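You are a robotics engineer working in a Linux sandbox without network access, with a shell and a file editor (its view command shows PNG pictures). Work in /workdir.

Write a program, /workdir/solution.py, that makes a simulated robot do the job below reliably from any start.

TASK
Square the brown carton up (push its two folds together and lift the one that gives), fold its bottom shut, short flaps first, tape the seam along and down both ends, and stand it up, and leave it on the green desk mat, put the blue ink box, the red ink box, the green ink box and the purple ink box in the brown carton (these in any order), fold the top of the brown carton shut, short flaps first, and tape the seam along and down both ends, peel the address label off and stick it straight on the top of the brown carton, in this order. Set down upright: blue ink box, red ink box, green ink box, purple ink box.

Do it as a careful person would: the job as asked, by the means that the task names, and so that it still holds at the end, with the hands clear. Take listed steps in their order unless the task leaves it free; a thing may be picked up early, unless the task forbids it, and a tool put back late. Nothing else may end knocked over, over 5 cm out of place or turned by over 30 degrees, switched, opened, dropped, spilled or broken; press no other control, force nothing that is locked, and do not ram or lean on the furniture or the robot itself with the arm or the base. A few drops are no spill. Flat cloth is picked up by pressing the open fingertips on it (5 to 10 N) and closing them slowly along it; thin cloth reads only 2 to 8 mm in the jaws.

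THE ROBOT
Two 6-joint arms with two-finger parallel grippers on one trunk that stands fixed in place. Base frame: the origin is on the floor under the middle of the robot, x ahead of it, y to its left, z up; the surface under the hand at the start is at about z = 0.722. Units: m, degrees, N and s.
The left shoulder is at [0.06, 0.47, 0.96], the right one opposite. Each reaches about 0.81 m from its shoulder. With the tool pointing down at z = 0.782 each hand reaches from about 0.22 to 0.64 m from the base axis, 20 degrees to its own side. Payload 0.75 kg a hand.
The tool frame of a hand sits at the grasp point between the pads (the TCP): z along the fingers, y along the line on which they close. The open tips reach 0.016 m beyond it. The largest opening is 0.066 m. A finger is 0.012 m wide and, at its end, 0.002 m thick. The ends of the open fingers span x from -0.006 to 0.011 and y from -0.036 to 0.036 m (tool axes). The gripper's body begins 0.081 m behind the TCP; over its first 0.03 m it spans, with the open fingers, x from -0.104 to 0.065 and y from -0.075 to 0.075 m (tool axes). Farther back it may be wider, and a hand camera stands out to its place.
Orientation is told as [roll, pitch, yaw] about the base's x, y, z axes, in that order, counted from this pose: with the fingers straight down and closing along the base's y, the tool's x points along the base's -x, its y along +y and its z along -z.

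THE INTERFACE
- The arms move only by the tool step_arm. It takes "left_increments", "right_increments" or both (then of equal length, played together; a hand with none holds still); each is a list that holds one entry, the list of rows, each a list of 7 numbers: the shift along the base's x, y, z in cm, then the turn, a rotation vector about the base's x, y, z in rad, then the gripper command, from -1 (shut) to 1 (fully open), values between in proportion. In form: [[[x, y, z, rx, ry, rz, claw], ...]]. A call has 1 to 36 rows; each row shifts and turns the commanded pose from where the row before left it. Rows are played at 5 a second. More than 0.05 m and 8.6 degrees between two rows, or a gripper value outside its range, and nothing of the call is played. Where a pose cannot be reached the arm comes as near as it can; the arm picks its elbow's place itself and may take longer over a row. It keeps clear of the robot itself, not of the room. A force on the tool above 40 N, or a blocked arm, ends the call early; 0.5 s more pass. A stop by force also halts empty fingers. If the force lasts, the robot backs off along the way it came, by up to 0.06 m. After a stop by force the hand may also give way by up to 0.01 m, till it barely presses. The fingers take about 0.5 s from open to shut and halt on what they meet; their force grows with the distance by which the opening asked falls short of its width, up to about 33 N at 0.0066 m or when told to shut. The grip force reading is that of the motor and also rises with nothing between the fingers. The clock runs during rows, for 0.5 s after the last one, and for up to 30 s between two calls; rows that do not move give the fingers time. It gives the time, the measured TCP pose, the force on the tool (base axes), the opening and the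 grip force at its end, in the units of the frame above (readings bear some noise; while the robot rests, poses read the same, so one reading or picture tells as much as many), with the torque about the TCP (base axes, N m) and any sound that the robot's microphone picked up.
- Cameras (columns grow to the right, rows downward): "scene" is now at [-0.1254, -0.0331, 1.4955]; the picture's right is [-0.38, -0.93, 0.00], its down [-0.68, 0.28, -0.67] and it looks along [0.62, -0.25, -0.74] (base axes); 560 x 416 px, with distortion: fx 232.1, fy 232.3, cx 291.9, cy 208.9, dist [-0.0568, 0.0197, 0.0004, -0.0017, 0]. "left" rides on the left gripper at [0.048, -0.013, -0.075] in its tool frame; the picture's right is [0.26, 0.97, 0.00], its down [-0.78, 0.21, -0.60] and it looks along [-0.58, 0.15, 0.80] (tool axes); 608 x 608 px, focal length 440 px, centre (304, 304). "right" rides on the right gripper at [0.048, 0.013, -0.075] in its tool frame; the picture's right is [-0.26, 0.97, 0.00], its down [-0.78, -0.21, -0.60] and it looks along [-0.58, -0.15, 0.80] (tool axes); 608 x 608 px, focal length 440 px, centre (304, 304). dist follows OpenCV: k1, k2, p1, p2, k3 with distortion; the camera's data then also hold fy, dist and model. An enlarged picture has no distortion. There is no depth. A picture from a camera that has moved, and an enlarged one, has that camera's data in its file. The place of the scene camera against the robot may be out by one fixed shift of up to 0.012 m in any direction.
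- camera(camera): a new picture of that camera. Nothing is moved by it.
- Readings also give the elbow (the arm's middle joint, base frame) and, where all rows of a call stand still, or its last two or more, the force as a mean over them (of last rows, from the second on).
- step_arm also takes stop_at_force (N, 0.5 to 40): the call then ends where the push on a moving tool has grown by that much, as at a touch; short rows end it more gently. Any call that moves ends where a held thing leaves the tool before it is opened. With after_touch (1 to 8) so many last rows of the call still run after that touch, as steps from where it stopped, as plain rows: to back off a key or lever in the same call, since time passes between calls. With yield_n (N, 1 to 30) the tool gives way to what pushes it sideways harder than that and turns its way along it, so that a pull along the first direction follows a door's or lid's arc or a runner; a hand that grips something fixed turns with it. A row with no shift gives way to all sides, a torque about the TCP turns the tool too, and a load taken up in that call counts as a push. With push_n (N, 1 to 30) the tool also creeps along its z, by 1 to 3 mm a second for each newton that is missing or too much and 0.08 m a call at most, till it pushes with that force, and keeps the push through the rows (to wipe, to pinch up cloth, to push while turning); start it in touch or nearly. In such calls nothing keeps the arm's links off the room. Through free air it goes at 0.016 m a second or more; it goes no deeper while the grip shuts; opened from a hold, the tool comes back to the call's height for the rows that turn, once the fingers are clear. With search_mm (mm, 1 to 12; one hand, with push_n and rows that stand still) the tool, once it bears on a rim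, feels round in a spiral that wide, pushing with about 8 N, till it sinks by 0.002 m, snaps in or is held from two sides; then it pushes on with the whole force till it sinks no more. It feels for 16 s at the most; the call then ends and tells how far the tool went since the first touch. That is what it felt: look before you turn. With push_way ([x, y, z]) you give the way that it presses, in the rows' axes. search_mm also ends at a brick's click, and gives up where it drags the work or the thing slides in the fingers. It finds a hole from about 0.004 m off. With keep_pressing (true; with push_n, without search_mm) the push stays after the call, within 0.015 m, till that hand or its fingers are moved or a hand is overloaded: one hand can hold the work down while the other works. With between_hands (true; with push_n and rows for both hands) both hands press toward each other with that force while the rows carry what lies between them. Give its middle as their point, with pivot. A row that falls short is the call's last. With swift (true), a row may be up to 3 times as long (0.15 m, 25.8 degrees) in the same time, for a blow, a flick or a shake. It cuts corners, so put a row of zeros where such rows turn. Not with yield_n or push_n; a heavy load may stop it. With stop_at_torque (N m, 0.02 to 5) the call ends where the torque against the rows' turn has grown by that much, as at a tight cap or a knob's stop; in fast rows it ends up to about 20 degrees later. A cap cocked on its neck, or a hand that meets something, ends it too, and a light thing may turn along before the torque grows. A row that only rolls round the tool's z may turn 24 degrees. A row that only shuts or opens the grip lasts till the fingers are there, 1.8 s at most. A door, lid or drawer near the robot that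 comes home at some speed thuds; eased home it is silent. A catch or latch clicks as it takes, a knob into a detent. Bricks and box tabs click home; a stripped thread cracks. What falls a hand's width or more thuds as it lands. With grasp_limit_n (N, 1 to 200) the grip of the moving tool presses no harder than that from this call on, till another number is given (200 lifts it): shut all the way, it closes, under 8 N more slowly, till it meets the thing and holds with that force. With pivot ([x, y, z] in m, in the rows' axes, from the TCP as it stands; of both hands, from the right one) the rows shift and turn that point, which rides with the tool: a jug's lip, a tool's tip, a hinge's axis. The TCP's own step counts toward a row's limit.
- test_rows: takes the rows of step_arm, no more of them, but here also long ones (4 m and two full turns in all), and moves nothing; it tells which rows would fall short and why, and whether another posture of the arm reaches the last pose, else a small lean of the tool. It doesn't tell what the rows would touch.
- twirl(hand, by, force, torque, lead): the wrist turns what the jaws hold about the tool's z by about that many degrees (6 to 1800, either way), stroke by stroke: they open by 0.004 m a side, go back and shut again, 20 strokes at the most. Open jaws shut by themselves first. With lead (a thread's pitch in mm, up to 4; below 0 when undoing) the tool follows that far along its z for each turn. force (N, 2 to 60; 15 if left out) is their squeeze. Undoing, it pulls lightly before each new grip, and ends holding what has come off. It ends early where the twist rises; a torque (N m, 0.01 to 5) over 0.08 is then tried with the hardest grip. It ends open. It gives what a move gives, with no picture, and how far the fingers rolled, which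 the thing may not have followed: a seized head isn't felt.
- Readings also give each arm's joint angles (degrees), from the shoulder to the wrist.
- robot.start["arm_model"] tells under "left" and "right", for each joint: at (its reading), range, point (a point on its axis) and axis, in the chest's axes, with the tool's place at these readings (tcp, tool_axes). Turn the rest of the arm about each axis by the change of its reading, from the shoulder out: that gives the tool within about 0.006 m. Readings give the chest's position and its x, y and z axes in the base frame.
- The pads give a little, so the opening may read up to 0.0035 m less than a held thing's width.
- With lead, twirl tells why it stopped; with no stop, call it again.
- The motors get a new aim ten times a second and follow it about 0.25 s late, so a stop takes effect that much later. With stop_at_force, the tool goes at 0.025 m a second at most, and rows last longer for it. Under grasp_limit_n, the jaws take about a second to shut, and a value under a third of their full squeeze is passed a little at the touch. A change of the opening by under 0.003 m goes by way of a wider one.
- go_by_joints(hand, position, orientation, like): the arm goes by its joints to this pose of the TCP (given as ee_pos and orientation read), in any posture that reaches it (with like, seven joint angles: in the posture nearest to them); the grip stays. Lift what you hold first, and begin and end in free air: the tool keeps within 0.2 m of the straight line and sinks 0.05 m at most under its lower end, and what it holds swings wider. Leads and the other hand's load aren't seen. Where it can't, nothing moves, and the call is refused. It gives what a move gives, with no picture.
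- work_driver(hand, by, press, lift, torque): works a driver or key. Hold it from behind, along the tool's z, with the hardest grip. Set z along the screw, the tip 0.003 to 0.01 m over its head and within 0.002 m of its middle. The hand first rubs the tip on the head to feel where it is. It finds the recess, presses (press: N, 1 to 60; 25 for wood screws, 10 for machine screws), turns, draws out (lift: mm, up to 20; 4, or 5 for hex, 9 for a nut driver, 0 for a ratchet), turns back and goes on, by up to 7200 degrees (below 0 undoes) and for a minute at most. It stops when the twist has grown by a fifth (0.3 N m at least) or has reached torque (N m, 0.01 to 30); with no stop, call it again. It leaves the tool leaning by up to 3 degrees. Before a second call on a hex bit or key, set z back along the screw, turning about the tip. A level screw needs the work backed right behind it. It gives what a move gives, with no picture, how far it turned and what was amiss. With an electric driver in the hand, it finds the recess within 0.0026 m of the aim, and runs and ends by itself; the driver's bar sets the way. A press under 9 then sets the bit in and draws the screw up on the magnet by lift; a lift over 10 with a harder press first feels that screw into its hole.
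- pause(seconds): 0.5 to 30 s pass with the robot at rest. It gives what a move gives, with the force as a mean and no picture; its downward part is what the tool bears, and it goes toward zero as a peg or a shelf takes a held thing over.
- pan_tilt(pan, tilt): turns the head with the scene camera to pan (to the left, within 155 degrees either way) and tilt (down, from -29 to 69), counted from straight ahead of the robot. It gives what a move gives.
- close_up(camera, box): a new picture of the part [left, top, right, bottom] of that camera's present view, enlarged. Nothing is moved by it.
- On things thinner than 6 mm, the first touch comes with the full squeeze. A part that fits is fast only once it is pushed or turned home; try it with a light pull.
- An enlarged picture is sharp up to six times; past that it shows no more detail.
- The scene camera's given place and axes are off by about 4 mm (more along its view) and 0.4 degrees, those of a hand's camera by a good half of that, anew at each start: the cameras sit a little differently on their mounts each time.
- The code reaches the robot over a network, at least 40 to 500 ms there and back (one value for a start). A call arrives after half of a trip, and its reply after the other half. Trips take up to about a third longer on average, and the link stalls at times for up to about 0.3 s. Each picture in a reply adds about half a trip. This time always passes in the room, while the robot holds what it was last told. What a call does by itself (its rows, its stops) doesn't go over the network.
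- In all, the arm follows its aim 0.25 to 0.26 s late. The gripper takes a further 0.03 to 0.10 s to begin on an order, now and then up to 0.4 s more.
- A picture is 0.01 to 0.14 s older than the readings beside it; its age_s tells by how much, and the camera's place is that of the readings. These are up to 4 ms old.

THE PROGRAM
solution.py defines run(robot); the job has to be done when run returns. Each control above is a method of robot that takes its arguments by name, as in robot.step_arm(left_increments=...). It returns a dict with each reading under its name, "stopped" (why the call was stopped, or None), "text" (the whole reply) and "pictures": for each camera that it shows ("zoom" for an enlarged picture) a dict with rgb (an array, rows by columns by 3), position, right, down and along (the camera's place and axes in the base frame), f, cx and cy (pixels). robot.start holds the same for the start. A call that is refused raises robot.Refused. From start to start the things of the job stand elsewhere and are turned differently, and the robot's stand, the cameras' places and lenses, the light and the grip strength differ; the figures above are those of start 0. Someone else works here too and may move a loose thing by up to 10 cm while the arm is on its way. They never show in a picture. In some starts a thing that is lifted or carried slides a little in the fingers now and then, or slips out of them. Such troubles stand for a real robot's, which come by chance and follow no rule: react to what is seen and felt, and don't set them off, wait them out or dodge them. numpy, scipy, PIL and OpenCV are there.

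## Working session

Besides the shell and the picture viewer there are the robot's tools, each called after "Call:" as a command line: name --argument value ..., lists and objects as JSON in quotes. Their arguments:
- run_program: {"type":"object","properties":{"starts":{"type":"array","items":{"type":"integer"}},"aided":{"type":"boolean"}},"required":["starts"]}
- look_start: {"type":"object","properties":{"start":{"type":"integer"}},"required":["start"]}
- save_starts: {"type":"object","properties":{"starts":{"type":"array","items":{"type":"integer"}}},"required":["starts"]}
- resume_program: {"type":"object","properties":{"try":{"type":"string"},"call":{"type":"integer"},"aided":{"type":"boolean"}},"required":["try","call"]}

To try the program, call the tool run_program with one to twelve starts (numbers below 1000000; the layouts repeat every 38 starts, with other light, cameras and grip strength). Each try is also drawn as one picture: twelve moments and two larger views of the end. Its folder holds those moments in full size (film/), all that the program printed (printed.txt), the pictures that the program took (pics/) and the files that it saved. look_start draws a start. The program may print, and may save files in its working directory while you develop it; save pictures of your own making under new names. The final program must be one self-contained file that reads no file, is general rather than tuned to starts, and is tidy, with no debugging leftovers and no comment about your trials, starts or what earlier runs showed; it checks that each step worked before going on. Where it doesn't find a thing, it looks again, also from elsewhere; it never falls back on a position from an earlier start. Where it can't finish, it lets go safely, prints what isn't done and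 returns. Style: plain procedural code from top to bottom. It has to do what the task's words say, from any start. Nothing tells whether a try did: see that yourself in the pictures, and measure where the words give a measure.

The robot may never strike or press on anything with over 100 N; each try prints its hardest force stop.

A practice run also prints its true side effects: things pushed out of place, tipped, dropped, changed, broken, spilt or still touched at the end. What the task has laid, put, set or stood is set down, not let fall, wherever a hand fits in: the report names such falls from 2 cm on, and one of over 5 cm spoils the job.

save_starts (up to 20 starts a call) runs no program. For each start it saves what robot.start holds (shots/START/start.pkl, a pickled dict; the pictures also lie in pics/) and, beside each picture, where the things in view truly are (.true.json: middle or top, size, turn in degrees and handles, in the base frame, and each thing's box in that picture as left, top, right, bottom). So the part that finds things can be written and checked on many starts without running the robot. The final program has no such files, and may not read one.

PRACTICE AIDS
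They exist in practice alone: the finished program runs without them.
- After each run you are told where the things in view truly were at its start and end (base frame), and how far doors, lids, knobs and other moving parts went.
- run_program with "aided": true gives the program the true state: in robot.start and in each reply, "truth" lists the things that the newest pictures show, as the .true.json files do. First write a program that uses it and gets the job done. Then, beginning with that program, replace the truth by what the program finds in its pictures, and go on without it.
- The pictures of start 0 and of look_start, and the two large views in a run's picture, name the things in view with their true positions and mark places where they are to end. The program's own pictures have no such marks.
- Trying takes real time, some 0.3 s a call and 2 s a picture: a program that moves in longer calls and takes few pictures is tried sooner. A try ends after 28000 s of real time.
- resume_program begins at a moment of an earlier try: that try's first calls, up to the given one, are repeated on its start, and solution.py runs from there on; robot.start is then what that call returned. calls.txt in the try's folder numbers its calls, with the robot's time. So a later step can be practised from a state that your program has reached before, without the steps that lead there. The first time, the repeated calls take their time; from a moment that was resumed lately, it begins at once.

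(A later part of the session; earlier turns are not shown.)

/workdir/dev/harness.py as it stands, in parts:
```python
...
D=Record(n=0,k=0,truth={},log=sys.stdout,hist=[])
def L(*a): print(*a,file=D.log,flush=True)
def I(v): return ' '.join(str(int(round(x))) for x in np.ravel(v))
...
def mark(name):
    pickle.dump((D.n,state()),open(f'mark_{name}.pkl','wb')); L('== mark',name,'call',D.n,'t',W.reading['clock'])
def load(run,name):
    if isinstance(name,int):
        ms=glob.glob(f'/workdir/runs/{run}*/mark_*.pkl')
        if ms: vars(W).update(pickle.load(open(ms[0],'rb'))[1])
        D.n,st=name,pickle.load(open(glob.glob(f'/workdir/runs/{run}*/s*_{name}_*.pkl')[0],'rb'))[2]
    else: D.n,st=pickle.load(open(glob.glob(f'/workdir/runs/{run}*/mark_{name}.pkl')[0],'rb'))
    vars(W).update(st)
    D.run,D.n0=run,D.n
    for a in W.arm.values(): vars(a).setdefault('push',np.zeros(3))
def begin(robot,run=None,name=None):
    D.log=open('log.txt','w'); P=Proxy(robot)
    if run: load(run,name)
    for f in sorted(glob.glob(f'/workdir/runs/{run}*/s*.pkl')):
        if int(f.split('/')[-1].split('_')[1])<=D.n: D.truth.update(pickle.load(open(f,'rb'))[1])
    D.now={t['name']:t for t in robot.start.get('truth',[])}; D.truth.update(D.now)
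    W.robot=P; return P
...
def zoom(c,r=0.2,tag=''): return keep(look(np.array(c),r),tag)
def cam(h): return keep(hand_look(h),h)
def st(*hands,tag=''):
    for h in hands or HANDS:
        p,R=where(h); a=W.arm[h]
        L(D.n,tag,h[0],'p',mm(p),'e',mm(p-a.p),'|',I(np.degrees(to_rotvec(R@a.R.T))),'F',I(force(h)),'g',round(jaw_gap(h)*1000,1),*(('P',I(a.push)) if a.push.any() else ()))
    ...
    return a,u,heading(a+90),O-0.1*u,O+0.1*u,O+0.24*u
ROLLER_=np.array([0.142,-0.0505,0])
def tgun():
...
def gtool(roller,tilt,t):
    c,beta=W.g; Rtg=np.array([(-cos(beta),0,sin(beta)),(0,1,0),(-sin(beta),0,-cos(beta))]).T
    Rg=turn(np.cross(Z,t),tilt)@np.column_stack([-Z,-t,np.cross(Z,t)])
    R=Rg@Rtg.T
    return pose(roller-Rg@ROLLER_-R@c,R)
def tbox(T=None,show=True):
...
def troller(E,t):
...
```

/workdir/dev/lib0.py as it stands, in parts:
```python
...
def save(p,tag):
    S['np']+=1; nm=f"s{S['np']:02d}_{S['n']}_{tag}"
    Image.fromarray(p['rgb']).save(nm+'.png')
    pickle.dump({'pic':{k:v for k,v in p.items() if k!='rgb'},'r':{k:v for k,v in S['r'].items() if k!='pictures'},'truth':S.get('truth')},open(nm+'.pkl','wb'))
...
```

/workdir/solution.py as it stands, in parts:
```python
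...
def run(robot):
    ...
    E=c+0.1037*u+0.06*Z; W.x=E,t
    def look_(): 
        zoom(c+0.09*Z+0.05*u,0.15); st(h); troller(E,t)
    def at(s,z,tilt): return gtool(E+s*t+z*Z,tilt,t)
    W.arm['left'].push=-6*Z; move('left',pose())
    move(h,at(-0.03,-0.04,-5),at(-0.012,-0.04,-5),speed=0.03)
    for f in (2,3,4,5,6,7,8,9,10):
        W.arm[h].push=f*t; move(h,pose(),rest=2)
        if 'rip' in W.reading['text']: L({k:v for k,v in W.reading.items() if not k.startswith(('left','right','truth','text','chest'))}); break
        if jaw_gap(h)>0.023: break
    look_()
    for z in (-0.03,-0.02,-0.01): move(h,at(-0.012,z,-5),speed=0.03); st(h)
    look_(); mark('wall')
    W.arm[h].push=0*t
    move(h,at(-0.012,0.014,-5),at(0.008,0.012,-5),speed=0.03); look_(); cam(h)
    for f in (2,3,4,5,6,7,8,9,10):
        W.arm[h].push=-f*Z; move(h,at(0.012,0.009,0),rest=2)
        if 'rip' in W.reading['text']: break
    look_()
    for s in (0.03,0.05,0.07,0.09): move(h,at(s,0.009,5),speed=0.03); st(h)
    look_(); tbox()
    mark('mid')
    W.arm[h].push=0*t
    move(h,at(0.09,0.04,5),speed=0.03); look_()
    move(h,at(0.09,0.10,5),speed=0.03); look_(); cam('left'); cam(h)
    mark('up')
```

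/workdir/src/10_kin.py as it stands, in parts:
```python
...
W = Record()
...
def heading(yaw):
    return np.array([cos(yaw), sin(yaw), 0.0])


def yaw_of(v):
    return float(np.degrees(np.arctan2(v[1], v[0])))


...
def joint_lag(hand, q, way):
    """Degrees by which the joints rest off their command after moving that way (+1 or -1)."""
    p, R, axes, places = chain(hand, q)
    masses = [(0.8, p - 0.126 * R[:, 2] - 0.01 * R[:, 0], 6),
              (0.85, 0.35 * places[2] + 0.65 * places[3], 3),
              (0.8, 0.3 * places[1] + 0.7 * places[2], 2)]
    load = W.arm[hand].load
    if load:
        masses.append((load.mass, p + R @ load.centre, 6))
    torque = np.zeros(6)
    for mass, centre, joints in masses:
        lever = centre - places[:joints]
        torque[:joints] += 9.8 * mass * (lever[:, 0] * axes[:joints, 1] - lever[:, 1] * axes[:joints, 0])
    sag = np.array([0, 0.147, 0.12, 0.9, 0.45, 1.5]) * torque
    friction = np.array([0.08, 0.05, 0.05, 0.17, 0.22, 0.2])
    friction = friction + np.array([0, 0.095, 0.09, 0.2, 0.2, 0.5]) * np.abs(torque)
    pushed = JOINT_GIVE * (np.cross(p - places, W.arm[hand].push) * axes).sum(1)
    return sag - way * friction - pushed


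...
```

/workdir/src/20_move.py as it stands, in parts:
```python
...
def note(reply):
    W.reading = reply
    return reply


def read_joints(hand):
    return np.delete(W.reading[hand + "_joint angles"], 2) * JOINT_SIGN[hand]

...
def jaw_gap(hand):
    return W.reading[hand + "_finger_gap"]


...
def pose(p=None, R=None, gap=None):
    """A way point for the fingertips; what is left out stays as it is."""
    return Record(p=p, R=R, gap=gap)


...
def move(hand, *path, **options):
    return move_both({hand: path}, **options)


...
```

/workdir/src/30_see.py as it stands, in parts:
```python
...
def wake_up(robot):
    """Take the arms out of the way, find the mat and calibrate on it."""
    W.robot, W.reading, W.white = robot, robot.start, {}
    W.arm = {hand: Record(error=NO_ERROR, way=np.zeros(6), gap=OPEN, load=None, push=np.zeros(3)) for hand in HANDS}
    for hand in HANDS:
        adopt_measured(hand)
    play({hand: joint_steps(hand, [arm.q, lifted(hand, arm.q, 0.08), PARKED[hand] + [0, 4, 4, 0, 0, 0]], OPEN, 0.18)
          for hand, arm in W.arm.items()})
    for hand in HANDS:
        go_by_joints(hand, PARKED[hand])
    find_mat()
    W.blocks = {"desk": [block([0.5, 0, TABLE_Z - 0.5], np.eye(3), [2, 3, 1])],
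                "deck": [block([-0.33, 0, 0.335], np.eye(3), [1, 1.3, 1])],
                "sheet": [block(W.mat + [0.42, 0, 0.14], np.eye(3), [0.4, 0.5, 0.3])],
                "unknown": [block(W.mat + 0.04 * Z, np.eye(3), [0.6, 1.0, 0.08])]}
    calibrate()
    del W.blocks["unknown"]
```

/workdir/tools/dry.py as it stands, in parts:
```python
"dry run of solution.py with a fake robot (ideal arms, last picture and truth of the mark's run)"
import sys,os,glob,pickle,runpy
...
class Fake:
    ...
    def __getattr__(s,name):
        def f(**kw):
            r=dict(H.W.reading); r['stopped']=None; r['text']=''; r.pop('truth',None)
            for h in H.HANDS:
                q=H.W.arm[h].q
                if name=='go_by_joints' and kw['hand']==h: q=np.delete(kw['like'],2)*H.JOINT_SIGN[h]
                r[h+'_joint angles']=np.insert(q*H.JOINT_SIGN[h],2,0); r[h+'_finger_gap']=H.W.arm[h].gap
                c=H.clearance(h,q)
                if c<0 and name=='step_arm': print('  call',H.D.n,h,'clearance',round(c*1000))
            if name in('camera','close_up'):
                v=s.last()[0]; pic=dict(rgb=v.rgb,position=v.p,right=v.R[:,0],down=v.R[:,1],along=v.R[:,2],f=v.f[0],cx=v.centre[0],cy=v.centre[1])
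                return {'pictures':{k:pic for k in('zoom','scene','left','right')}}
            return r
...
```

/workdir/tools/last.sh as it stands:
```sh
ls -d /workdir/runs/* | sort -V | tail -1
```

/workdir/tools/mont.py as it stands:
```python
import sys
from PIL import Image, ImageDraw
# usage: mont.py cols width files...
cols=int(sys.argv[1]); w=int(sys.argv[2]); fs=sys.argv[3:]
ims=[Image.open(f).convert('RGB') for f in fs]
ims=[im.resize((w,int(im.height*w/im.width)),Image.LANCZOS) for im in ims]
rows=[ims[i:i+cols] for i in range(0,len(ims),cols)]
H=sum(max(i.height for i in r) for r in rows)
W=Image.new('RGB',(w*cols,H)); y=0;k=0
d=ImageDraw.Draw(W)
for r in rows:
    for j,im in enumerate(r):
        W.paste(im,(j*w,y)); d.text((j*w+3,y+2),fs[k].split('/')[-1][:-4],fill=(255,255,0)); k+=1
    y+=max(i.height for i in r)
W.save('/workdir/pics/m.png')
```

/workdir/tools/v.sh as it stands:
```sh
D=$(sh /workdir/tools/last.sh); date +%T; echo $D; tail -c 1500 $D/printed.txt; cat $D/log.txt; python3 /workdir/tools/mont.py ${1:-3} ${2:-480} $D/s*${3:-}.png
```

```bash
cd /workdir && sh tools/v.sh 4 420
```

```text
04:32:15
/workdir/runs/039_start18
   B 412 -76 848 yaw -91.1 up [  0   0 -90] skew 88.4 bb90 fb90 lb90 rb90 bt5
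{'stopped': None, 'clock': 548.1, 'head pan, tilt': [-11.9, 50.1], 'pictures': {}}
227  r p 426 -240 1058 e 0 -1 2 | 0 0 0 F -1 -3 -3 g 21.8 P 0 2 0
   roller -13 -3 -40 tilt -5 axis 0 -1 G -51 19 13 beta 34 twist 0
228  r p 425 -239 1065 e -1 0 -1 | 0 0 0 F 3 2 -9 g 21.8 P 0 2 0
229  r p 424 -240 1075 e -2 0 -1 | 0 0 0 F 1 0 -10 g 21.8 P 0 2 0
230  r p 424 -239 1084 e -2 1 -2 | 0 0 0 F 2 0 -9 g 21.8 P 0 2 0
231  r p 424 -239 1084 e -2 1 -2 | 0 0 0 F 2 0 -9 g 21.8 P 0 2 0
   roller -12 1 -12 tilt -5 axis 0 0 G -50 19 13 beta 34 twist 0
== mark wall call 231 t 551.7
233  r p 428 -224 1109 e 2 -4 1 | 0 0 -1 F -4 -6 -7 g 21.8
   roller 6 -1 12 tilt -5 axis 1 0 G -52 18 13 beta 33 twist 0
236  r p 428 -204 1108 e 1 -4 0 | 1 0 -1 F -3 -5 -5 g 21.8 P 0 0 -2
   roller 10 -3 9 tilt 0 axis 1 0 G -51 18 13 beta 34 twist 0
237  r p 430 -168 1111 e 3 -4 0 | 0 0 -1 F -3 -6 -5 g 21.8 P 0 0 -2
238  r p 431 -149 1111 e 3 -4 0 | 0 0 -1 F -3 -6 -5 g 21.8 P 0 0 -2
239  r p 431 -128 1111 e 3 -3 0 | 0 0 -1 F -4 -7 -5 g 21.8 P 0 0 -2
240  r p 431 -108 1111 e 3 -4 0 | 1 0 -1 F -4 -8 -6 g 21.8 P 0 0 -2
241  r p 431 -108 1111 e 3 -4 0 | 1 0 -1 F -4 -8 -6 g 21.8 P 0 0 -2
   roller 89 -5 9 tilt 5 axis 1 -1 G -51 18 13 beta 34 twist 0
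   B 412 -76 848 yaw -91.3 up [  0   0 -90] skew 88.4 bb90 fb90 lb90 rb90
== mark mid call 241 t 563.2
243  r p 431 -107 1141 e 2 -3 0 | 1 0 -1 F -4 -8 -8 g 21.8
   roller 91 -3 39 tilt 4 axis 1 0 G -52 18 14 beta 33 twist -1
245  r p 431 -107 1202 e 3 -3 0 | 1 0 0 F -5 -10 -10 g 21.8
   roller 92 -5 100 tilt 4 axis 0 0 G -51 19 13 beta 33 twist -1
== mark up call 247 t 568.6
```

```bash
cd /workdir && python3 - <<'E'
s=open('src/20_move.py').read()
s=s.replace('''    W.reading = reply
    return reply
''','''    W.reading = reply
    for line in reply["text"].splitlines():
        if line.startswith("heard:"):
            W.heard += [sound.strip() for sound in line[6:].split(",")]
    return reply
''')
open('src/20_move.py','w').write(s)
s=open('src/30_see.py').read()
s=s.replace("W.robot, W.reading, W.white = robot, robot.start, {}","W.robot, W.reading, W.white, W.heard = robot, robot.start, {}, []")
open('src/30_see.py','w').write(s)
s=open('dev/harness.py').read()
s=s.replace("    D.run,D.n0=run,D.n\n","    D.run,D.n0=run,D.n; W.heard=[]\n")
open('dev/harness.py','w').write(s)
s=open('solution.py').read()
s=s.replace("if 'rip' in W.reading['text']: L({k:v for k,v in W.reading.items() if not k.startswith(('left','right','truth','text','chest'))}); break","if W.heard: L([k for k in W.reading if not k.startswith(('left','right'))]); break")
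s=s.replace("if 'rip' in W.reading['text']: break","if W.heard: break").replace("look_(); cam(h)\n    for f","look_(); cam(h); W.heard=[]\n    for f")
open('solution.py','w').write(s)
E
python3 tools/dry.py | tail -1
```

```text
dry ok, calls 263
```

Call:
resume_program --try "037_start18" --call 223 --aided true

```text
start 18: the program ran to its end; ended at 585 s after 36 calls; force stops 0; side effects: ink carton back bottom is still touched; ink carton front bottom is still touched; wp gun is still touched; picture: runs/040_start18/film.png
truly, at the start (base frame, m): brown carton middle [0.472, -0.085, 0.724], turned -96.0 degrees; green desk mat top [0.47, -0.09, 0.722], turned -90.0 degrees; blue ink box middle [0.378, 0.166, 0.751], turned 46.0 degrees; brown carton inside top [0.423, -0.08, 0.795], turned -96.0 degrees; red ink box middle [0.362, 0.252, 0.751], turned -64.0 degrees; green ink box middle [0.514, 0.183, 0.751], turned -73.0 degrees; purple ink box middle [0.451, 0.26, 0.751], turned 61.0 degrees; address label middle [0.629, 0.224, 0.795], turned -110.0 degrees; brown carton left bottom flap middle [0.389, -0.046, 0.73], turned to 0.0 degrees (shut 90.0, open 0.0); brown carton front bottom flap middle [0.382, -0.076, 0.724], turned to 0.0 degrees (shut 90.0, open 0.0); brown carton left wall middle [0.476, -0.056, 0.73], turned to 2.0 degrees (shut 90.0, open 0.0); brown carton back bottom flap middle [0.367, -0.215, 0.733], turned to 0.0 degrees (shut 90.0, open 0.0); brown carton back wall middle [0.457, -0.225, 0.733], turned to 178.0 degrees (shut 90.0, open 0.0); brown carton left top flap middle [0.563, -0.065, 0.73], turned to 0.0 degrees (shut 90.0, open 0.0); brown carton front top flap middle [0.563, -0.095, 0.724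], turned to 0.0 degrees (shut 90.0, open 0.0); brown carton back top flap middle [0.548, -0.234, 0.733], turned to 0.0 degrees (shut 90.0, open 0.0)
truly, at the end (base frame, m): brown carton middle [0.341, -0.072, 0.848], turned -91.0 degrees; blue ink box middle [0.378, 0.166, 0.751], turned 46.0 degrees; brown carton inside top [0.413, -0.073, 0.898], turned -91.0 degrees; red ink box middle [0.362, 0.252, 0.751], turned -64.0 degrees; green ink box middle [0.523, 0.225, 0.751], turned -93.0 degrees; purple ink box middle [0.451, 0.26, 0.751], turned 61.0 degrees; address label middle [0.629, 0.224, 0.795], turned -110.0 degrees; brown carton left bottom flap middle [0.413, -0.009, 0.9], turned to 90.0 degrees (shut 90.0, open 0.0); brown carton left wall middle [0.415, 0.027, 0.848], turned to 88.4 degrees (shut 90.0, open 0.0); brown carton front bottom flap middle [0.377, -0.072, 0.904], turned to 90.3 degrees (shut 90.0, open 0.0); brown carton back bottom flap middle [0.449, -0.078, 0.904], turned to 90.3 degrees (shut 90.0, open 0.0); red tape gun middle [0.413, -0.129, 1.153], turned -89.0 degrees; brown carton back wall middle [0.484, -0.078, 0.848], turned to 91.6 degrees (shut 90.0, open 0.0); brown carton right bottom flap middle [0.412, -0.141, 0.9], turned to 90.0 degrees (shut 90.0, open 0.0); brown carton right wall middle [0.411, -0.177, 0.848], turned to 88.4 degrees (shut 90.0, open 0.0); brown carton front top flap middle [0.341, -0.072, 0.757], turned to 0.1 degrees (shut 90.0, open 0.0)
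truly, parts that move: brown carton left bottom flap turns from 90 (shut) to 0 (open) degrees: 0 at the start, 0 to 90 on the way, 90 at the end; brown carton front bottom flap turns from 90 (shut) to 0 (open) degrees: 0 at the start, 0 to 90.3 on the way, 90.3 at the end; brown carton left wall turns from 90 (shut) to 0 (open) degrees: 2 at the start, 2 to 88.4 on the way, 88.4 at the end; brown carton back bottom flap turns from 90 (shut) to 0 (open) degrees: 0 at the start, 0 to 90.3 on the way, 90.3 at the end; brown carton back wall turns from 90 (shut) to 0 (open) degrees: 178 at the start, 91.6 to 178 on the way, 91.6 at the end; brown carton left top flap turns from 90 (shut) to 0 (open) degrees: 0 at the start, 0 to 0 on the way, 0 at the end; brown carton front top flap turns from 90 (shut) to 0 (open) degrees: 0 at the start, 0 to 0.1 on the way, 0.1 at the end; brown carton back top flap turns from 90 (shut) to 0 (open) degrees: 0 at the start, 0 to 0 on the way, 0 at the end
```

```bash
cd /workdir && sh tools/v.sh 4 420
```

```text
04:35:17
/workdir/runs/040_start18
   B 412 -76 848 yaw -91.1 up [  0   0 -90] skew 88.4 bb90 fb90 lb90 rb90 bt5
235  r p 423 -231 1059 e -3 9 3 | -2 -1 2 F -3 -9 -6 g 21.8 P 0 10 0
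   roller -11 0 -40 tilt -3 axis -2 -2 G -51 19 13 beta 34 twist 0
236  r p 421 -229 1065 e -5 11 -2 | -2 0 3 F 2 -2 -10 g 21.8 P 0 10 0
237  r p 421 -229 1074 e -6 11 -2 | -2 0 3 F 3 -2 -10 g 21.8 P 0 10 0
238  r p 420 -229 1083 e -6 10 -3 | -2 0 3 F 0 -1 -10 g 21.8 P 0 10 0
239  r p 420 -229 1083 e -6 10 -3 | -2 0 3 F 0 -1 -10 g 21.8 P 0 10 0
   roller -13 8 -16 tilt -2 axis -3 0 G -51 19 13 beta 34 twist 1
== mark wall call 239 t 561.6
241  r p 428 -224 1108 e 1 -4 0 | 0 0 -1 F -3 -5 -7 g 21.8
   roller 1 -3 11 tilt -4 axis 1 0 G -51 20 13 beta 33 twist 1
  !! 247 step_arm heard: rip
248  r p 429 -203 1110 e 2 -3 2 | 0 0 -1 F -3 -6 -2 g 21.8 P 0 0 -6
   roller 6 -4 9 tilt 1 axis 1 0 G -52 20 13 beta 33 twist 1
  !! 249 step_arm heard: rip
249  r p 431 -170 1112 e 4 -5 1 | 0 0 -1 F -2 -7 -2 g 21.8 P 0 0 -6
  !! 250 step_arm heard: rip
250  r p 432 -149 1112 e 4 -5 1 | 0 0 -1 F -3 -6 -2 g 21.8 P 0 0 -6
  !! 251 step_arm heard: rip
251  r p 432 -129 1112 e 4 -5 1 | 0 0 -1 F -5 -7 -2 g 21.8 P 0 0 -6
  !! 252 step_arm heard: rip
252  r p 432 -108 1111 e 3 -4 1 | 0 1 -1 F -2 -8 0 g 21.8 P 0 0 -6
253  r p 432 -108 1111 e 3 -4 1 | 0 1 -1 F -2 -8 0 g 21.8 P 0 0 -6
   roller 84 -4 8 tilt 6 axis 1 0 G -51 20 13 beta 33 twist 1
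   B 412 -76 848 yaw -91.2 up [  0   0 -90] skew 88.4 bb90 fb90 lb90 rb90
== mark mid call 253 t 578.5
255  r p 431 -107 1140 e 2 -3 -1 | 0 0 -1 F -3 -8 -8 g 21.8
   roller 85 -3 38 tilt 6 axis 1 0 G -51 20 12 beta 33 twist 1
  !! 256 step_arm heard: snap
257  r p 430 -107 1202 e 1 -2 0 | 1 0 0 F -4 -10 -11 g 21.8
   roller 87 -1 99 tilt 5 axis 0 0 G -51 20 13 beta 33 twist 1
== mark up call 259 t 583.8
```

View /workdir/pics/m.png

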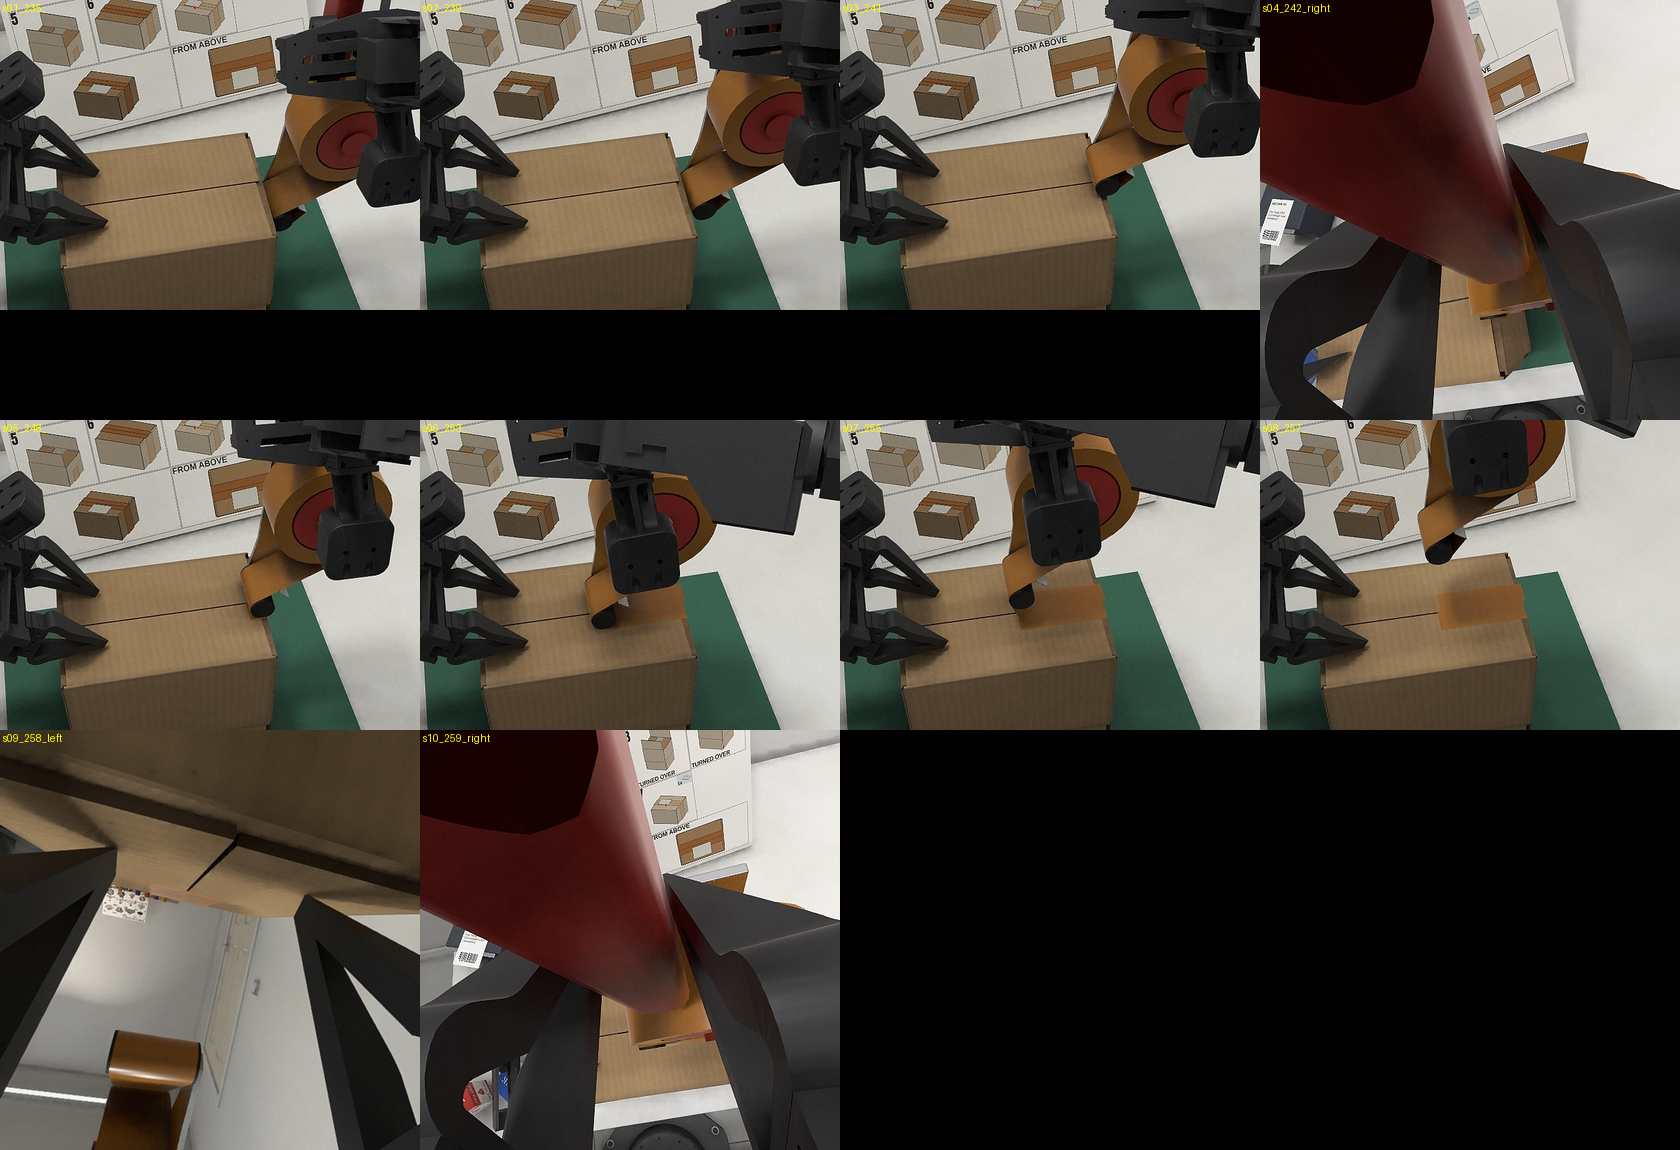

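```bash
cd /workdir && cat > tools/crop.py <<'E'
"crop.py width file l t r b [file l t r b ...] (shares) -> pics/m.png"
import sys,glob
from PIL import Image
w=int(sys.argv[1]); a=sys.argv[2:]; ims=[]
for i in range(0,len(a),5):
    im=Image.open(sorted(glob.glob(a[i]))[0]); W,H=im.size; b=[float(x) for x in a[i+1:i+5]]
    im=im.crop([int(b[0]*W),int(b[1]*H),int(b[2]*W),int(b[3]*H)]); ims.append(im.resize((w,int(w*im.size[1]/im.size[0])),Image.LANCZOS))
o=Image.new('RGB',(w*len(ims),max(i.size[1] for i in ims)))
for i,im in enumerate(ims): o.paste(im,(w*i,0))
o.save('/workdir/pics/m.png')
E
python3 tools/crop.py 500 'runs/040*/s08*.png' .38 .45 .72 .85 'runs/040*/s10*.png' .55 .65 .85 .95
```

```text
(no output)
```

View /workdir/pics/m.png

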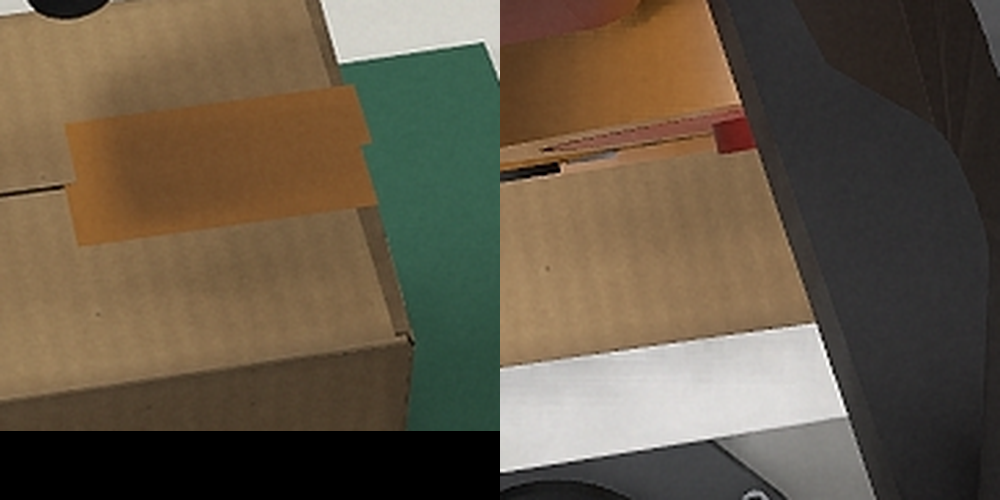

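```bash
cd /workdir && python3 - <<'E'
s=open('src/10_kin.py').read()
s=s.replace('''        masses.append((load.mass, p + R @ load.centre, 6))
''','''        masses.append((load.mass, p + R @ load.centre, 6))
        p = p + R @ load.contact
''')
open('src/10_kin.py','w').write(s)
s=open('dev/harness.py').read()
s=s.replace("    for a in W.arm.values(): vars(a).setdefault('push',np.zeros(3))\n","    for a in W.arm.values():\n        vars(a).setdefault('push',np.zeros(3))\n        if a.load: vars(a.load).setdefault('contact',np.array([-.167,-.0315,.088]))\n")
s=s.replace("ROLLER_=np.array([0.142,","ROLLER_=np.array([0.139,")
open('dev/harness.py','w').write(s)
E
cat > solution.py <<'E'
import sys; sys.path.insert(0,'/workdir/dev')
from harness import *
def run(robot):
    P=begin(robot,'037','near'); h='right'
    b=tbox(D.truth); u=heading(yaw_of(b.R[:,0])); c=b.c; v=np.cross(Z,u); t=-u
    W.g=(np.array([-.051,.019,.012]), 33)
    E=c+0.1037*u+0.06*Z; W.x=E,t
    def look_(): 
        zoom(c+0.09*Z+0.08*u,0.15); st(h); troller(E,t)
    def at(s,z,tilt): return gtool(E+s*t+z*Z,tilt,t)
    W.arm['left'].push=-6*Z; move('left',pose())
    for z in (-0.05,-0.025):
        W.arm[h].push=0*t
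        move(h,at(-0.03,z,-40),at(-0.012,z,-40),speed=0.05)
        for f in (2,3,4,5,6,7,8,9):
            W.arm[h].push=f*t; move(h,pose(),rest=2)
            if W.heard or jaw_gap(h)>0.0225: break
        look_()
        if W.heard: break
    L([k for k in W.reading if not k.startswith(('left','right'))])
    for z in np.arange(z+0.008,-0.005,0.008): move(h,at(-0.012,z,-40),speed=0.03); L(round(z*1000))
    look_(); mark('wall')
    W.arm[h].push=0*t
    move(h,at(-0.03,0.0,-40),at(-0.03,0.02,-5),speed=0.05); look_(); cam(h); tbox()
E
python3 tools/dry.py | tail -1
```

```text
Traceback (most recent call last):
  File "/workdir/tools/dry.py", line 27, in <module>
    runpy.run_path('/workdir/solution.py')['run'](Fake()); print('dry ok, calls',H.D.n)
    ~~~~~~~~~~~~~~~~~~~~~~~~~~~~~~~~~~~~~~~~~~~~~^^^^^^^^
  File "/workdir/solution.py", line 14, in run
    move(h,at(-0.03,z,-40),at(-0.012,z,-40),speed=0.05)
    ~~~~^^^^^^^^^^^^^^^^^^^^^^^^^^^^^^^^^^^^^^^^^^^^^^^
  File "/workdir/src/20_move.py", line 114, in move
    return move_both({hand: path}, **options)
  File "/workdir/src/20_move.py", line 109, in move_both
    raise Stuck("a place is out of reach")
harness.Stuck: a place is out of reach
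```

Call:
resume_program --try "037_start18" --call 223 --aided true

```text
start 18: the program crashed; ended at 545 s after 1 calls; force stops 0; side effects: ink carton back bottom is still touched; ink carton front bottom is still touched; wp gun is still touched; picture: runs/041_start18/film.png
truly, at the start (base frame, m): brown carton middle [0.472, -0.085, 0.724], turned -96.0 degrees; green desk mat top [0.47, -0.09, 0.722], turned -90.0 degrees; blue ink box middle [0.378, 0.166, 0.751], turned 46.0 degrees; brown carton inside top [0.423, -0.08, 0.795], turned -96.0 degrees; red ink box middle [0.362, 0.252, 0.751], turned -64.0 degrees; green ink box middle [0.514, 0.183, 0.751], turned -73.0 degrees; purple ink box middle [0.451, 0.26, 0.751], turned 61.0 degrees; address label middle [0.629, 0.224, 0.795], turned -110.0 degrees; brown carton left bottom flap middle [0.389, -0.046, 0.73], turned to 0.0 degrees (shut 90.0, open 0.0); brown carton front bottom flap middle [0.382, -0.076, 0.724], turned to 0.0 degrees (shut 90.0, open 0.0); brown carton left wall middle [0.476, -0.056, 0.73], turned to 2.0 degrees (shut 90.0, open 0.0); brown carton back bottom flap middle [0.367, -0.215, 0.733], turned to 0.0 degrees (shut 90.0, open 0.0); brown carton back wall middle [0.457, -0.225, 0.733], turned to 178.0 degrees (shut 90.0, open 0.0); brown carton left top flap middle [0.563, -0.065, 0.73], turned to 0.0 degrees (shut 90.0, open 0.0); brown carton front top flap middle [0.563, -0.095, 0.724], turned to 0.0 degrees (shut 90.0, open 0.0); brown carton back top flap middle [0.548, -0.234, 0.733], turned to 0.0 degrees (shut 90.0, open 0.0)
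truly, at the end (base frame, m): brown carton middle [0.341, -0.072, 0.848], turned -91.0 degrees; blue ink box middle [0.378, 0.166, 0.751], turned 46.0 degrees; brown carton inside top [0.413, -0.073, 0.898], turned -91.0 degrees; red ink box middle [0.362, 0.252, 0.751], turned -64.0 degrees; green ink box middle [0.523, 0.225, 0.751], turned -93.0 degrees; purple ink box middle [0.451, 0.26, 0.751], turned 61.0 degrees; address label middle [0.629, 0.224, 0.795], turned -110.0 degrees; brown carton left bottom flap middle [0.413, -0.009, 0.9], turned to 90.0 degrees (shut 90.0, open 0.0); brown carton left wall middle [0.415, 0.027, 0.848], turned to 88.4 degrees (shut 90.0, open 0.0); brown carton front bottom flap middle [0.377, -0.073, 0.904], turned to 90.3 degrees (shut 90.0, open 0.0); brown carton back bottom flap middle [0.449, -0.078, 0.904], turned to 90.3 degrees (shut 90.0, open 0.0); red tape gun middle [0.411, -0.29, 0.991], turned 51.0 degrees; brown carton right bottom flap middle [0.412, -0.141, 0.9], turned to 90.0 degrees (shut 90.0, open 0.0); brown carton right wall middle [0.411, -0.177, 0.848], turned to 88.4 degrees (shut 90.0, open 0.0); brown carton front top flap middle [0.341, -0.072, 0.757], turned to 0.1 degrees (shut 90.0, open 0.0); brown carton right top flap middle [0.41, -0.177, 0.761], turned to -0.0 degrees (shut 90.0, open 0.0)
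truly, parts that move: brown carton left bottom flap turns from 90 (shut) to 0 (open) degrees: 0 at the start, 0 to 90 on the way, 90 at the end; brown carton front bottom flap turns from 90 (shut) to 0 (open) degrees: 0 at the start, 0 to 90.3 on the way, 90.3 at the end; brown carton left wall turns from 90 (shut) to 0 (open) degrees: 2 at the start, 2 to 88.4 on the way, 88.4 at the end; brown carton back bottom flap turns from 90 (shut) to 0 (open) degrees: 0 at the start, 0 to 90.3 on the way, 90.3 at the end; brown carton back wall turns from 90 (shut) to 0 (open) degrees: 178 at the start, 178 to 178 on the way, 178 at the end; brown carton left top flap turns from 90 (shut) to 0 (open) degrees: 0 at the start, 0 to 0 on the way, 0 at the end; brown carton front top flap turns from 90 (shut) to 0 (open) degrees: 0 at the start, 0 to 0.1 on the way, 0.1 at the end; brown carton back top flap turns from 90 (shut) to 0 (open) degrees: 0 at the start, 0 to 0 on the way, 0 at the end
Traceback (most recent call last):
  File "solution.py", line 14, in run
    move(h,at(-0.03,z,-40),at(-0.012,z,-40),speed=0.05)
    ~~~~^^^^^^^^^^^^^^^^^^^^^^^^^^^^^^^^^^^^^^^^^^^^^^^
  File "/workdir/src/20_move.py", line 114, in move
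    return move_both({hand: path}, **options)
  File "/workdir/src/20_move.py", line 109, in move_both
    raise Stuck("a place is out of reach")
harness.Stuck: a place is out of reach
```

```bash
cd /workdir && sh tools/v.sh 4 420
```

```text
04:36:48
/workdir/runs/041_start18
Traceback (most recent call last):
  File "solution.py", line 14, in run
    move(h,at(-0.03,z,-40),at(-0.012,z,-40),speed=0.05)
    ~~~~^^^^^^^^^^^^^^^^^^^^^^^^^^^^^^^^^^^^^^^^^^^^^^^
  File "/workdir/src/20_move.py", line 114, in move
    return move_both({hand: path}, **options)
  File "/workdir/src/20_move.py", line 109, in move_both
    raise Stuck("a place is out of reach")
harness.Stuck: a place is out of reach
   B 412 -76 848 yaw -91.1 up [  0   0 -90] skew 88.4 bb90 fb90 lb90 rb90 bt5Traceback (most recent call last):
  File "/workdir/tools/mont.py", line 5, in <module>
    ims=[Image.open(f).convert('RGB') for f in fs]
         ~~~~~~~~~~^^^
    fp = builtins.open(filename, "rb")
FileNotFoundError: [Errno 2] No such file or directory: '/workdir/runs/041_start18/s*.png'
```

```bash
cd /workdir && for a in 30 20 12; do sed "s/,-40)/,-$a)/g" runs/041_start18/solution.py > solution.py; r=$(python3 tools/dry.py 2>&1| tail -1); echo $a $r; case "$r" in dry*) break;; esac; done; python3 - <<'E'
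import pickle,glob,sys
sys.path.insert(0,'dev')
from harness import *
load('037','near'); print(W.arm['right'].q)
E
```

```text
30 dry ok, calls 250
[ 47.973 -13.451 126.592 -75.156  42.726 -79.33 ]
```

Call:
resume_program --try "037_start18" --call 223 --aided true

```text
start 18: the program ran to its end; ended at 562 s after 16 calls; force stops 0; side effects: ink carton back bottom is still touched; ink carton front bottom is still touched; wp gun is still touched; picture: runs/042_start18/film.png
truly, at the start (base frame, m): brown carton middle [0.472, -0.085, 0.724], turned -96.0 degrees; green desk mat top [0.47, -0.09, 0.722], turned -90.0 degrees; blue ink box middle [0.378, 0.166, 0.751], turned 46.0 degrees; brown carton inside top [0.423, -0.08, 0.795], turned -96.0 degrees; red ink box middle [0.362, 0.252, 0.751], turned -64.0 degrees; green ink box middle [0.514, 0.183, 0.751], turned -73.0 degrees; purple ink box middle [0.451, 0.26, 0.751], turned 61.0 degrees; address label middle [0.629, 0.224, 0.795], turned -110.0 degrees; brown carton left bottom flap middle [0.389, -0.046, 0.73], turned to 0.0 degrees (shut 90.0, open 0.0); brown carton front bottom flap middle [0.382, -0.076, 0.724], turned to 0.0 degrees (shut 90.0, open 0.0); brown carton left wall middle [0.476, -0.056, 0.73], turned to 2.0 degrees (shut 90.0, open 0.0); brown carton back bottom flap middle [0.367, -0.215, 0.733], turned to 0.0 degrees (shut 90.0, open 0.0); brown carton back wall middle [0.457, -0.225, 0.733], turned to 178.0 degrees (shut 90.0, open 0.0); brown carton left top flap middle [0.563, -0.065, 0.73], turned to 0.0 degrees (shut 90.0, open 0.0); brown carton front top flap middle [0.563, -0.095, 0.724], turned to 0.0 degrees (shut 90.0, open 0.0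); brown carton back top flap middle [0.548, -0.234, 0.733], turned to 0.0 degrees (shut 90.0, open 0.0)
truly, at the end (base frame, m): brown carton middle [0.341, -0.072, 0.848], turned -91.0 degrees; blue ink box middle [0.378, 0.166, 0.751], turned 46.0 degrees; brown carton inside top [0.413, -0.073, 0.898], turned -91.0 degrees; red ink box middle [0.362, 0.252, 0.751], turned -64.0 degrees; green ink box middle [0.523, 0.225, 0.751], turned -93.0 degrees; purple ink box middle [0.451, 0.26, 0.751], turned 61.0 degrees; address label middle [0.629, 0.224, 0.795], turned -110.0 degrees; brown carton left bottom flap middle [0.413, -0.009, 0.9], turned to 90.0 degrees (shut 90.0, open 0.0); brown carton left wall middle [0.415, 0.027, 0.848], turned to 88.4 degrees (shut 90.0, open 0.0); brown carton front bottom flap middle [0.377, -0.073, 0.904], turned to 90.3 degrees (shut 90.0, open 0.0); brown carton back bottom flap middle [0.449, -0.078, 0.904], turned to 90.3 degrees (shut 90.0, open 0.0); red tape gun middle [0.41, -0.274, 1.062], turned 71.0 degrees; brown carton back wall middle [0.485, -0.078, 0.848], turned to 91.6 degrees (shut 90.0, open 0.0); brown carton right bottom flap middle [0.412, -0.141, 0.9], turned to 90.0 degrees (shut 90.0, open 0.0); brown carton right wall middle [0.411, -0.177, 0.848], turned to 88.4 degrees (shut 90.0, open 0.0); brown carton front top flap middle [0.341, -0.072, 0.757], turned to 0.1 degrees (shut 90.0, open 0.0)
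truly, parts that move: brown carton left bottom flap turns from 90 (shut) to 0 (open) degrees: 0 at the start, 0 to 90 on the way, 90 at the end; brown carton front bottom flap turns from 90 (shut) to 0 (open) degrees: 0 at the start, 0 to 90.3 on the way, 90.3 at the end; brown carton left wall turns from 90 (shut) to 0 (open) degrees: 2 at the start, 2 to 88.4 on the way, 88.4 at the end; brown carton back bottom flap turns from 90 (shut) to 0 (open) degrees: 0 at the start, 0 to 90.3 on the way, 90.3 at the end; brown carton back wall turns from 90 (shut) to 0 (open) degrees: 178 at the start, 91.6 to 178 on the way, 91.6 at the end; brown carton left top flap turns from 90 (shut) to 0 (open) degrees: 0 at the start, 0 to 0 on the way, 0 at the end; brown carton front top flap turns from 90 (shut) to 0 (open) degrees: 0 at the start, 0 to 0.1 on the way, 0.1 at the end; brown carton back top flap turns from 90 (shut) to 0 (open) degrees: 0 at the start, 0 to 0 on the way, 0 at the end
```

```bash
cd /workdir && sh tools/v.sh 4 420
```

```text
04:38:20
/workdir/runs/042_start18
   B 412 -76 848 yaw -91.1 up [  0   0 -90] skew 88.4 bb90 fb90 lb90 rb90 bt5
  !! 229 step_arm heard: rip
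230  r p 424 -316 1006 e -1 -3 0 | 1 0 -1 F -4 -6 -4 g 21.8 P 0 5 0
   roller -12 -3 -49 tilt -31 axis 2 0 G -51 20 12 beta 34 twist 1
['stopped', 'text', 'clock', 'chest position', 'chest axes', 'head pan, tilt', 'heard', 'truth', 'pictures']
-42
-34
-26
-18
-10
236  r p 422 -313 1044 e -2 0 -2 | 1 0 -1 F 3 -4 -8 g 21.8 P 0 5 0
   roller -14 -2 -14 tilt -29 axis 1 0 G -50 21 13 beta 34 twist 2
== mark wall call 236 t 558.1
238  r p 425 -260 1114 e 0 -2 0 | 0 0 -1 F -3 -5 -7 g 21.8
   roller -35 -5 19 tilt -4 axis 1 -1 G -51 20 14 beta 34 twist 1
   B 412 -76 848 yaw -91.1 up [  0   0 -90] skew 88.4 bb90 fb90 lb90 rb90
```

```bash
cd /workdir && python3 tools/crop.py 480 'runs/042*/s02*.png' .1 .1 .9 .95 'runs/042*/s03*.png' .1 .1 .9 .95 'runs/042*/s04*.png' .3 .55 .9 1; python3 - <<'E'
import pickle,glob,sys
sys.path.insert(0,'dev')
from harness import *
load('042',230); print(repr(W.reading['heard']))
load('038',244); print(repr(W.reading['heard']))
E
```

```text
'rip'
'rip, rip'
```

View /workdir/pics/m.png

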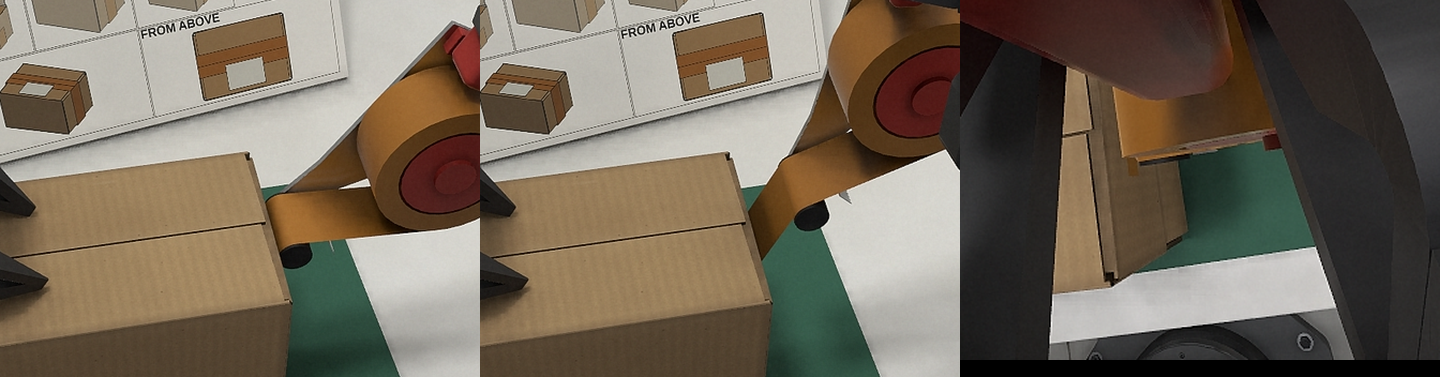

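```bash
cd /workdir && python3 - <<'E'
s=open('src/20_move.py').read()
s=s.replace('''    for line in reply["text"].splitlines():
        if line.startswith("heard:"):
            W.heard += [sound.strip() for sound in line[6:].split(",")]
''','''    W.heard += (reply.get("heard") or "").replace(",", " ").split()
''')
open('src/20_move.py','w').write(s)
s=open('tools/dry.py').read()
s=s.replace("r.pop('truth',None)","r.pop('truth',None); r.pop('heard',None)")
open('tools/dry.py','w').write(s)
E
cat > solution.py <<'E'
import sys; sys.path.insert(0,'/workdir/dev')
from harness import *
def run(robot):
    P=begin(robot,'042',239); h='right'
    E,t=W.x
    def look_(): 
        zoom(E,0.12); st(h); troller(E,t)
    def at(s,z,tilt): return gtool(E+s*t+z*Z,tilt,t)
    def inspect():
        p=at(-0.09,0.03,-5); p.p=p.p+0.03*X; move(h,at(0,0.1,-5),p,rest=2); cam(h)
    move(h,at(0.01,0.018,0),at(0.012,0.012,0),speed=0.03); look_()
    W.arm[h].push=-7*Z; move(h,pose(),rest=3); look_()
    W.arm[h].push=0*t; inspect()
    move(h,at(-0.03,-0.08,-30),at(-0.012,-0.08,-30),speed=0.05)
    W.arm[h].push=7*t; move(h,pose(),rest=2); look_()
    for z in np.arange(-0.075,-0.005,0.005): move(h,at(-0.012,z,-30),speed=0.03); L(round(z*1000),jaw_gap(h),end='; ')
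    look_()
    W.arm[h].push=0*t; move(h,at(-0.03,0,-30),at(-0.03,0.05,-10)); inspect(); tbox()
E
python3 tools/dry.py | tail -1
```

```text
  call 249 right clearance -2Traceback (most recent call last):
  File "/workdir/tools/dry.py", line 27, in <module>
    runpy.run_path('/workdir/solution.py')['run'](Fake()); print('dry ok, calls',H.D.n)
    ~~~~~~~~~~~~~~~~~~~~~~~~~~~~~~~~~~~~~~~~~~~~~^^^^^^^^
  File "/workdir/solution.py", line 16, in run
    for z in np.arange(-0.075,-0.005,0.005): move(h,at(-0.012,z,-30),speed=0.03); L(round(z*1000),jaw_gap(h),end='; ')
                                                                                  ~^^^^^^^^^^^^^^^^^^^^^^^^^^^^^^^^^^^
TypeError: L() got an unexpected keyword argument 'end'
```

```bash
cd /workdir && sed -i "s/def L(\*a): print(\*a,file=D.log,flush=True)/def L(*a,**k): print(*a,file=D.log,flush=True,**k)/" dev/harness.py; python3 tools/dry.py | tail -1
```

```text
dry ok, calls 266
```

Call:
resume_program --try "042_start18" --call 239 --aided true

```text
start 18: the program ran to its end; ended at 596 s after 27 calls; force stops 0; side effects: ink carton back bottom is still touched; ink carton front bottom is still touched; wp gun is still touched; picture: runs/043_start18/film.png
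truly, at the start (base frame, m): brown carton middle [0.472, -0.085, 0.724], turned -96.0 degrees; green desk mat top [0.47, -0.09, 0.722], turned -90.0 degrees; blue ink box middle [0.378, 0.166, 0.751], turned 46.0 degrees; brown carton inside top [0.423, -0.08, 0.795], turned -96.0 degrees; red ink box middle [0.362, 0.252, 0.751], turned -64.0 degrees; green ink box middle [0.514, 0.183, 0.751], turned -73.0 degrees; purple ink box middle [0.451, 0.26, 0.751], turned 61.0 degrees; address label middle [0.629, 0.224, 0.795], turned -110.0 degrees; brown carton left bottom flap middle [0.389, -0.046, 0.73], turned to 0.0 degrees (shut 90.0, open 0.0); brown carton front bottom flap middle [0.382, -0.076, 0.724], turned to 0.0 degrees (shut 90.0, open 0.0); brown carton left wall middle [0.476, -0.056, 0.73], turned to 2.0 degrees (shut 90.0, open 0.0); brown carton back bottom flap middle [0.367, -0.215, 0.733], turned to 0.0 degrees (shut 90.0, open 0.0); brown carton back wall middle [0.457, -0.225, 0.733], turned to 178.0 degrees (shut 90.0, open 0.0); brown carton left top flap middle [0.563, -0.065, 0.73], turned to 0.0 degrees (shut 90.0, open 0.0); brown carton front top flap middle [0.563, -0.095, 0.724], turned to 0.0 degrees (shut 90.0, open 0.0); brown carton back top flap middle [0.548, -0.234, 0.733], turned to 0.0 degrees (shut 90.0, open 0.0)
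truly, at the end (base frame, m): brown carton middle [0.341, -0.072, 0.848], turned -91.0 degrees; blue ink box middle [0.378, 0.166, 0.751], turned 46.0 degrees; brown carton inside top [0.413, -0.073, 0.898], turned -91.0 degrees; red ink box middle [0.362, 0.252, 0.751], turned -64.0 degrees; green ink box middle [0.523, 0.225, 0.751], turned -93.0 degrees; purple ink box middle [0.451, 0.26, 0.751], turned 61.0 degrees; address label middle [0.629, 0.224, 0.795], turned -110.0 degrees; brown carton left bottom flap middle [0.413, -0.009, 0.9], turned to 90.0 degrees (shut 90.0, open 0.0); brown carton left wall middle [0.415, 0.027, 0.848], turned to 88.4 degrees (shut 90.0, open 0.0); brown carton front bottom flap middle [0.377, -0.072, 0.904], turned to 90.3 degrees (shut 90.0, open 0.0); brown carton back bottom flap middle [0.449, -0.077, 0.904], turned to 90.3 degrees (shut 90.0, open 0.0); red tape gun middle [0.438, -0.335, 1.068], turned 74.0 degrees; brown carton back wall middle [0.485, -0.078, 0.848], turned to 91.6 degrees (shut 90.0, open 0.0); brown carton right bottom flap middle [0.413, -0.141, 0.9], turned to 90.0 degrees (shut 90.0, open 0.0); brown carton left top flap middle [0.415, 0.027, 0.761], turned to 0.0 degrees (shut 90.0, open 0.0); brown carton right wall middle [0.411, -0.177, 0.848], turned to 88.4 degrees (shut 90.0, open 0.0)
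truly, parts that move: brown carton left bottom flap turns from 90 (shut) to 0 (open) degrees: 0 at the start, 0 to 90 on the way, 90 at the end; brown carton front bottom flap turns from 90 (shut) to 0 (open) degrees: 0 at the start, 0 to 90.3 on the way, 90.3 at the end; brown carton left wall turns from 90 (shut) to 0 (open) degrees: 2 at the start, 2 to 88.4 on the way, 88.4 at the end; brown carton back bottom flap turns from 90 (shut) to 0 (open) degrees: 0 at the start, 0 to 90.3 on the way, 90.3 at the end; brown carton back wall turns from 90 (shut) to 0 (open) degrees: 178 at the start, 91.6 to 178 on the way, 91.6 at the end; brown carton left top flap turns from 90 (shut) to 0 (open) degrees: 0 at the start, 0 to 0 on the way, 0 at the end; brown carton front top flap turns from 90 (shut) to 0 (open) degrees: 0 at the start, 0 to 0.2 on the way, 0.2 at the end; brown carton back top flap turns from 90 (shut) to 0 (open) degrees: 0 at the start, 0 to 0 on the way, 0 at the end
```

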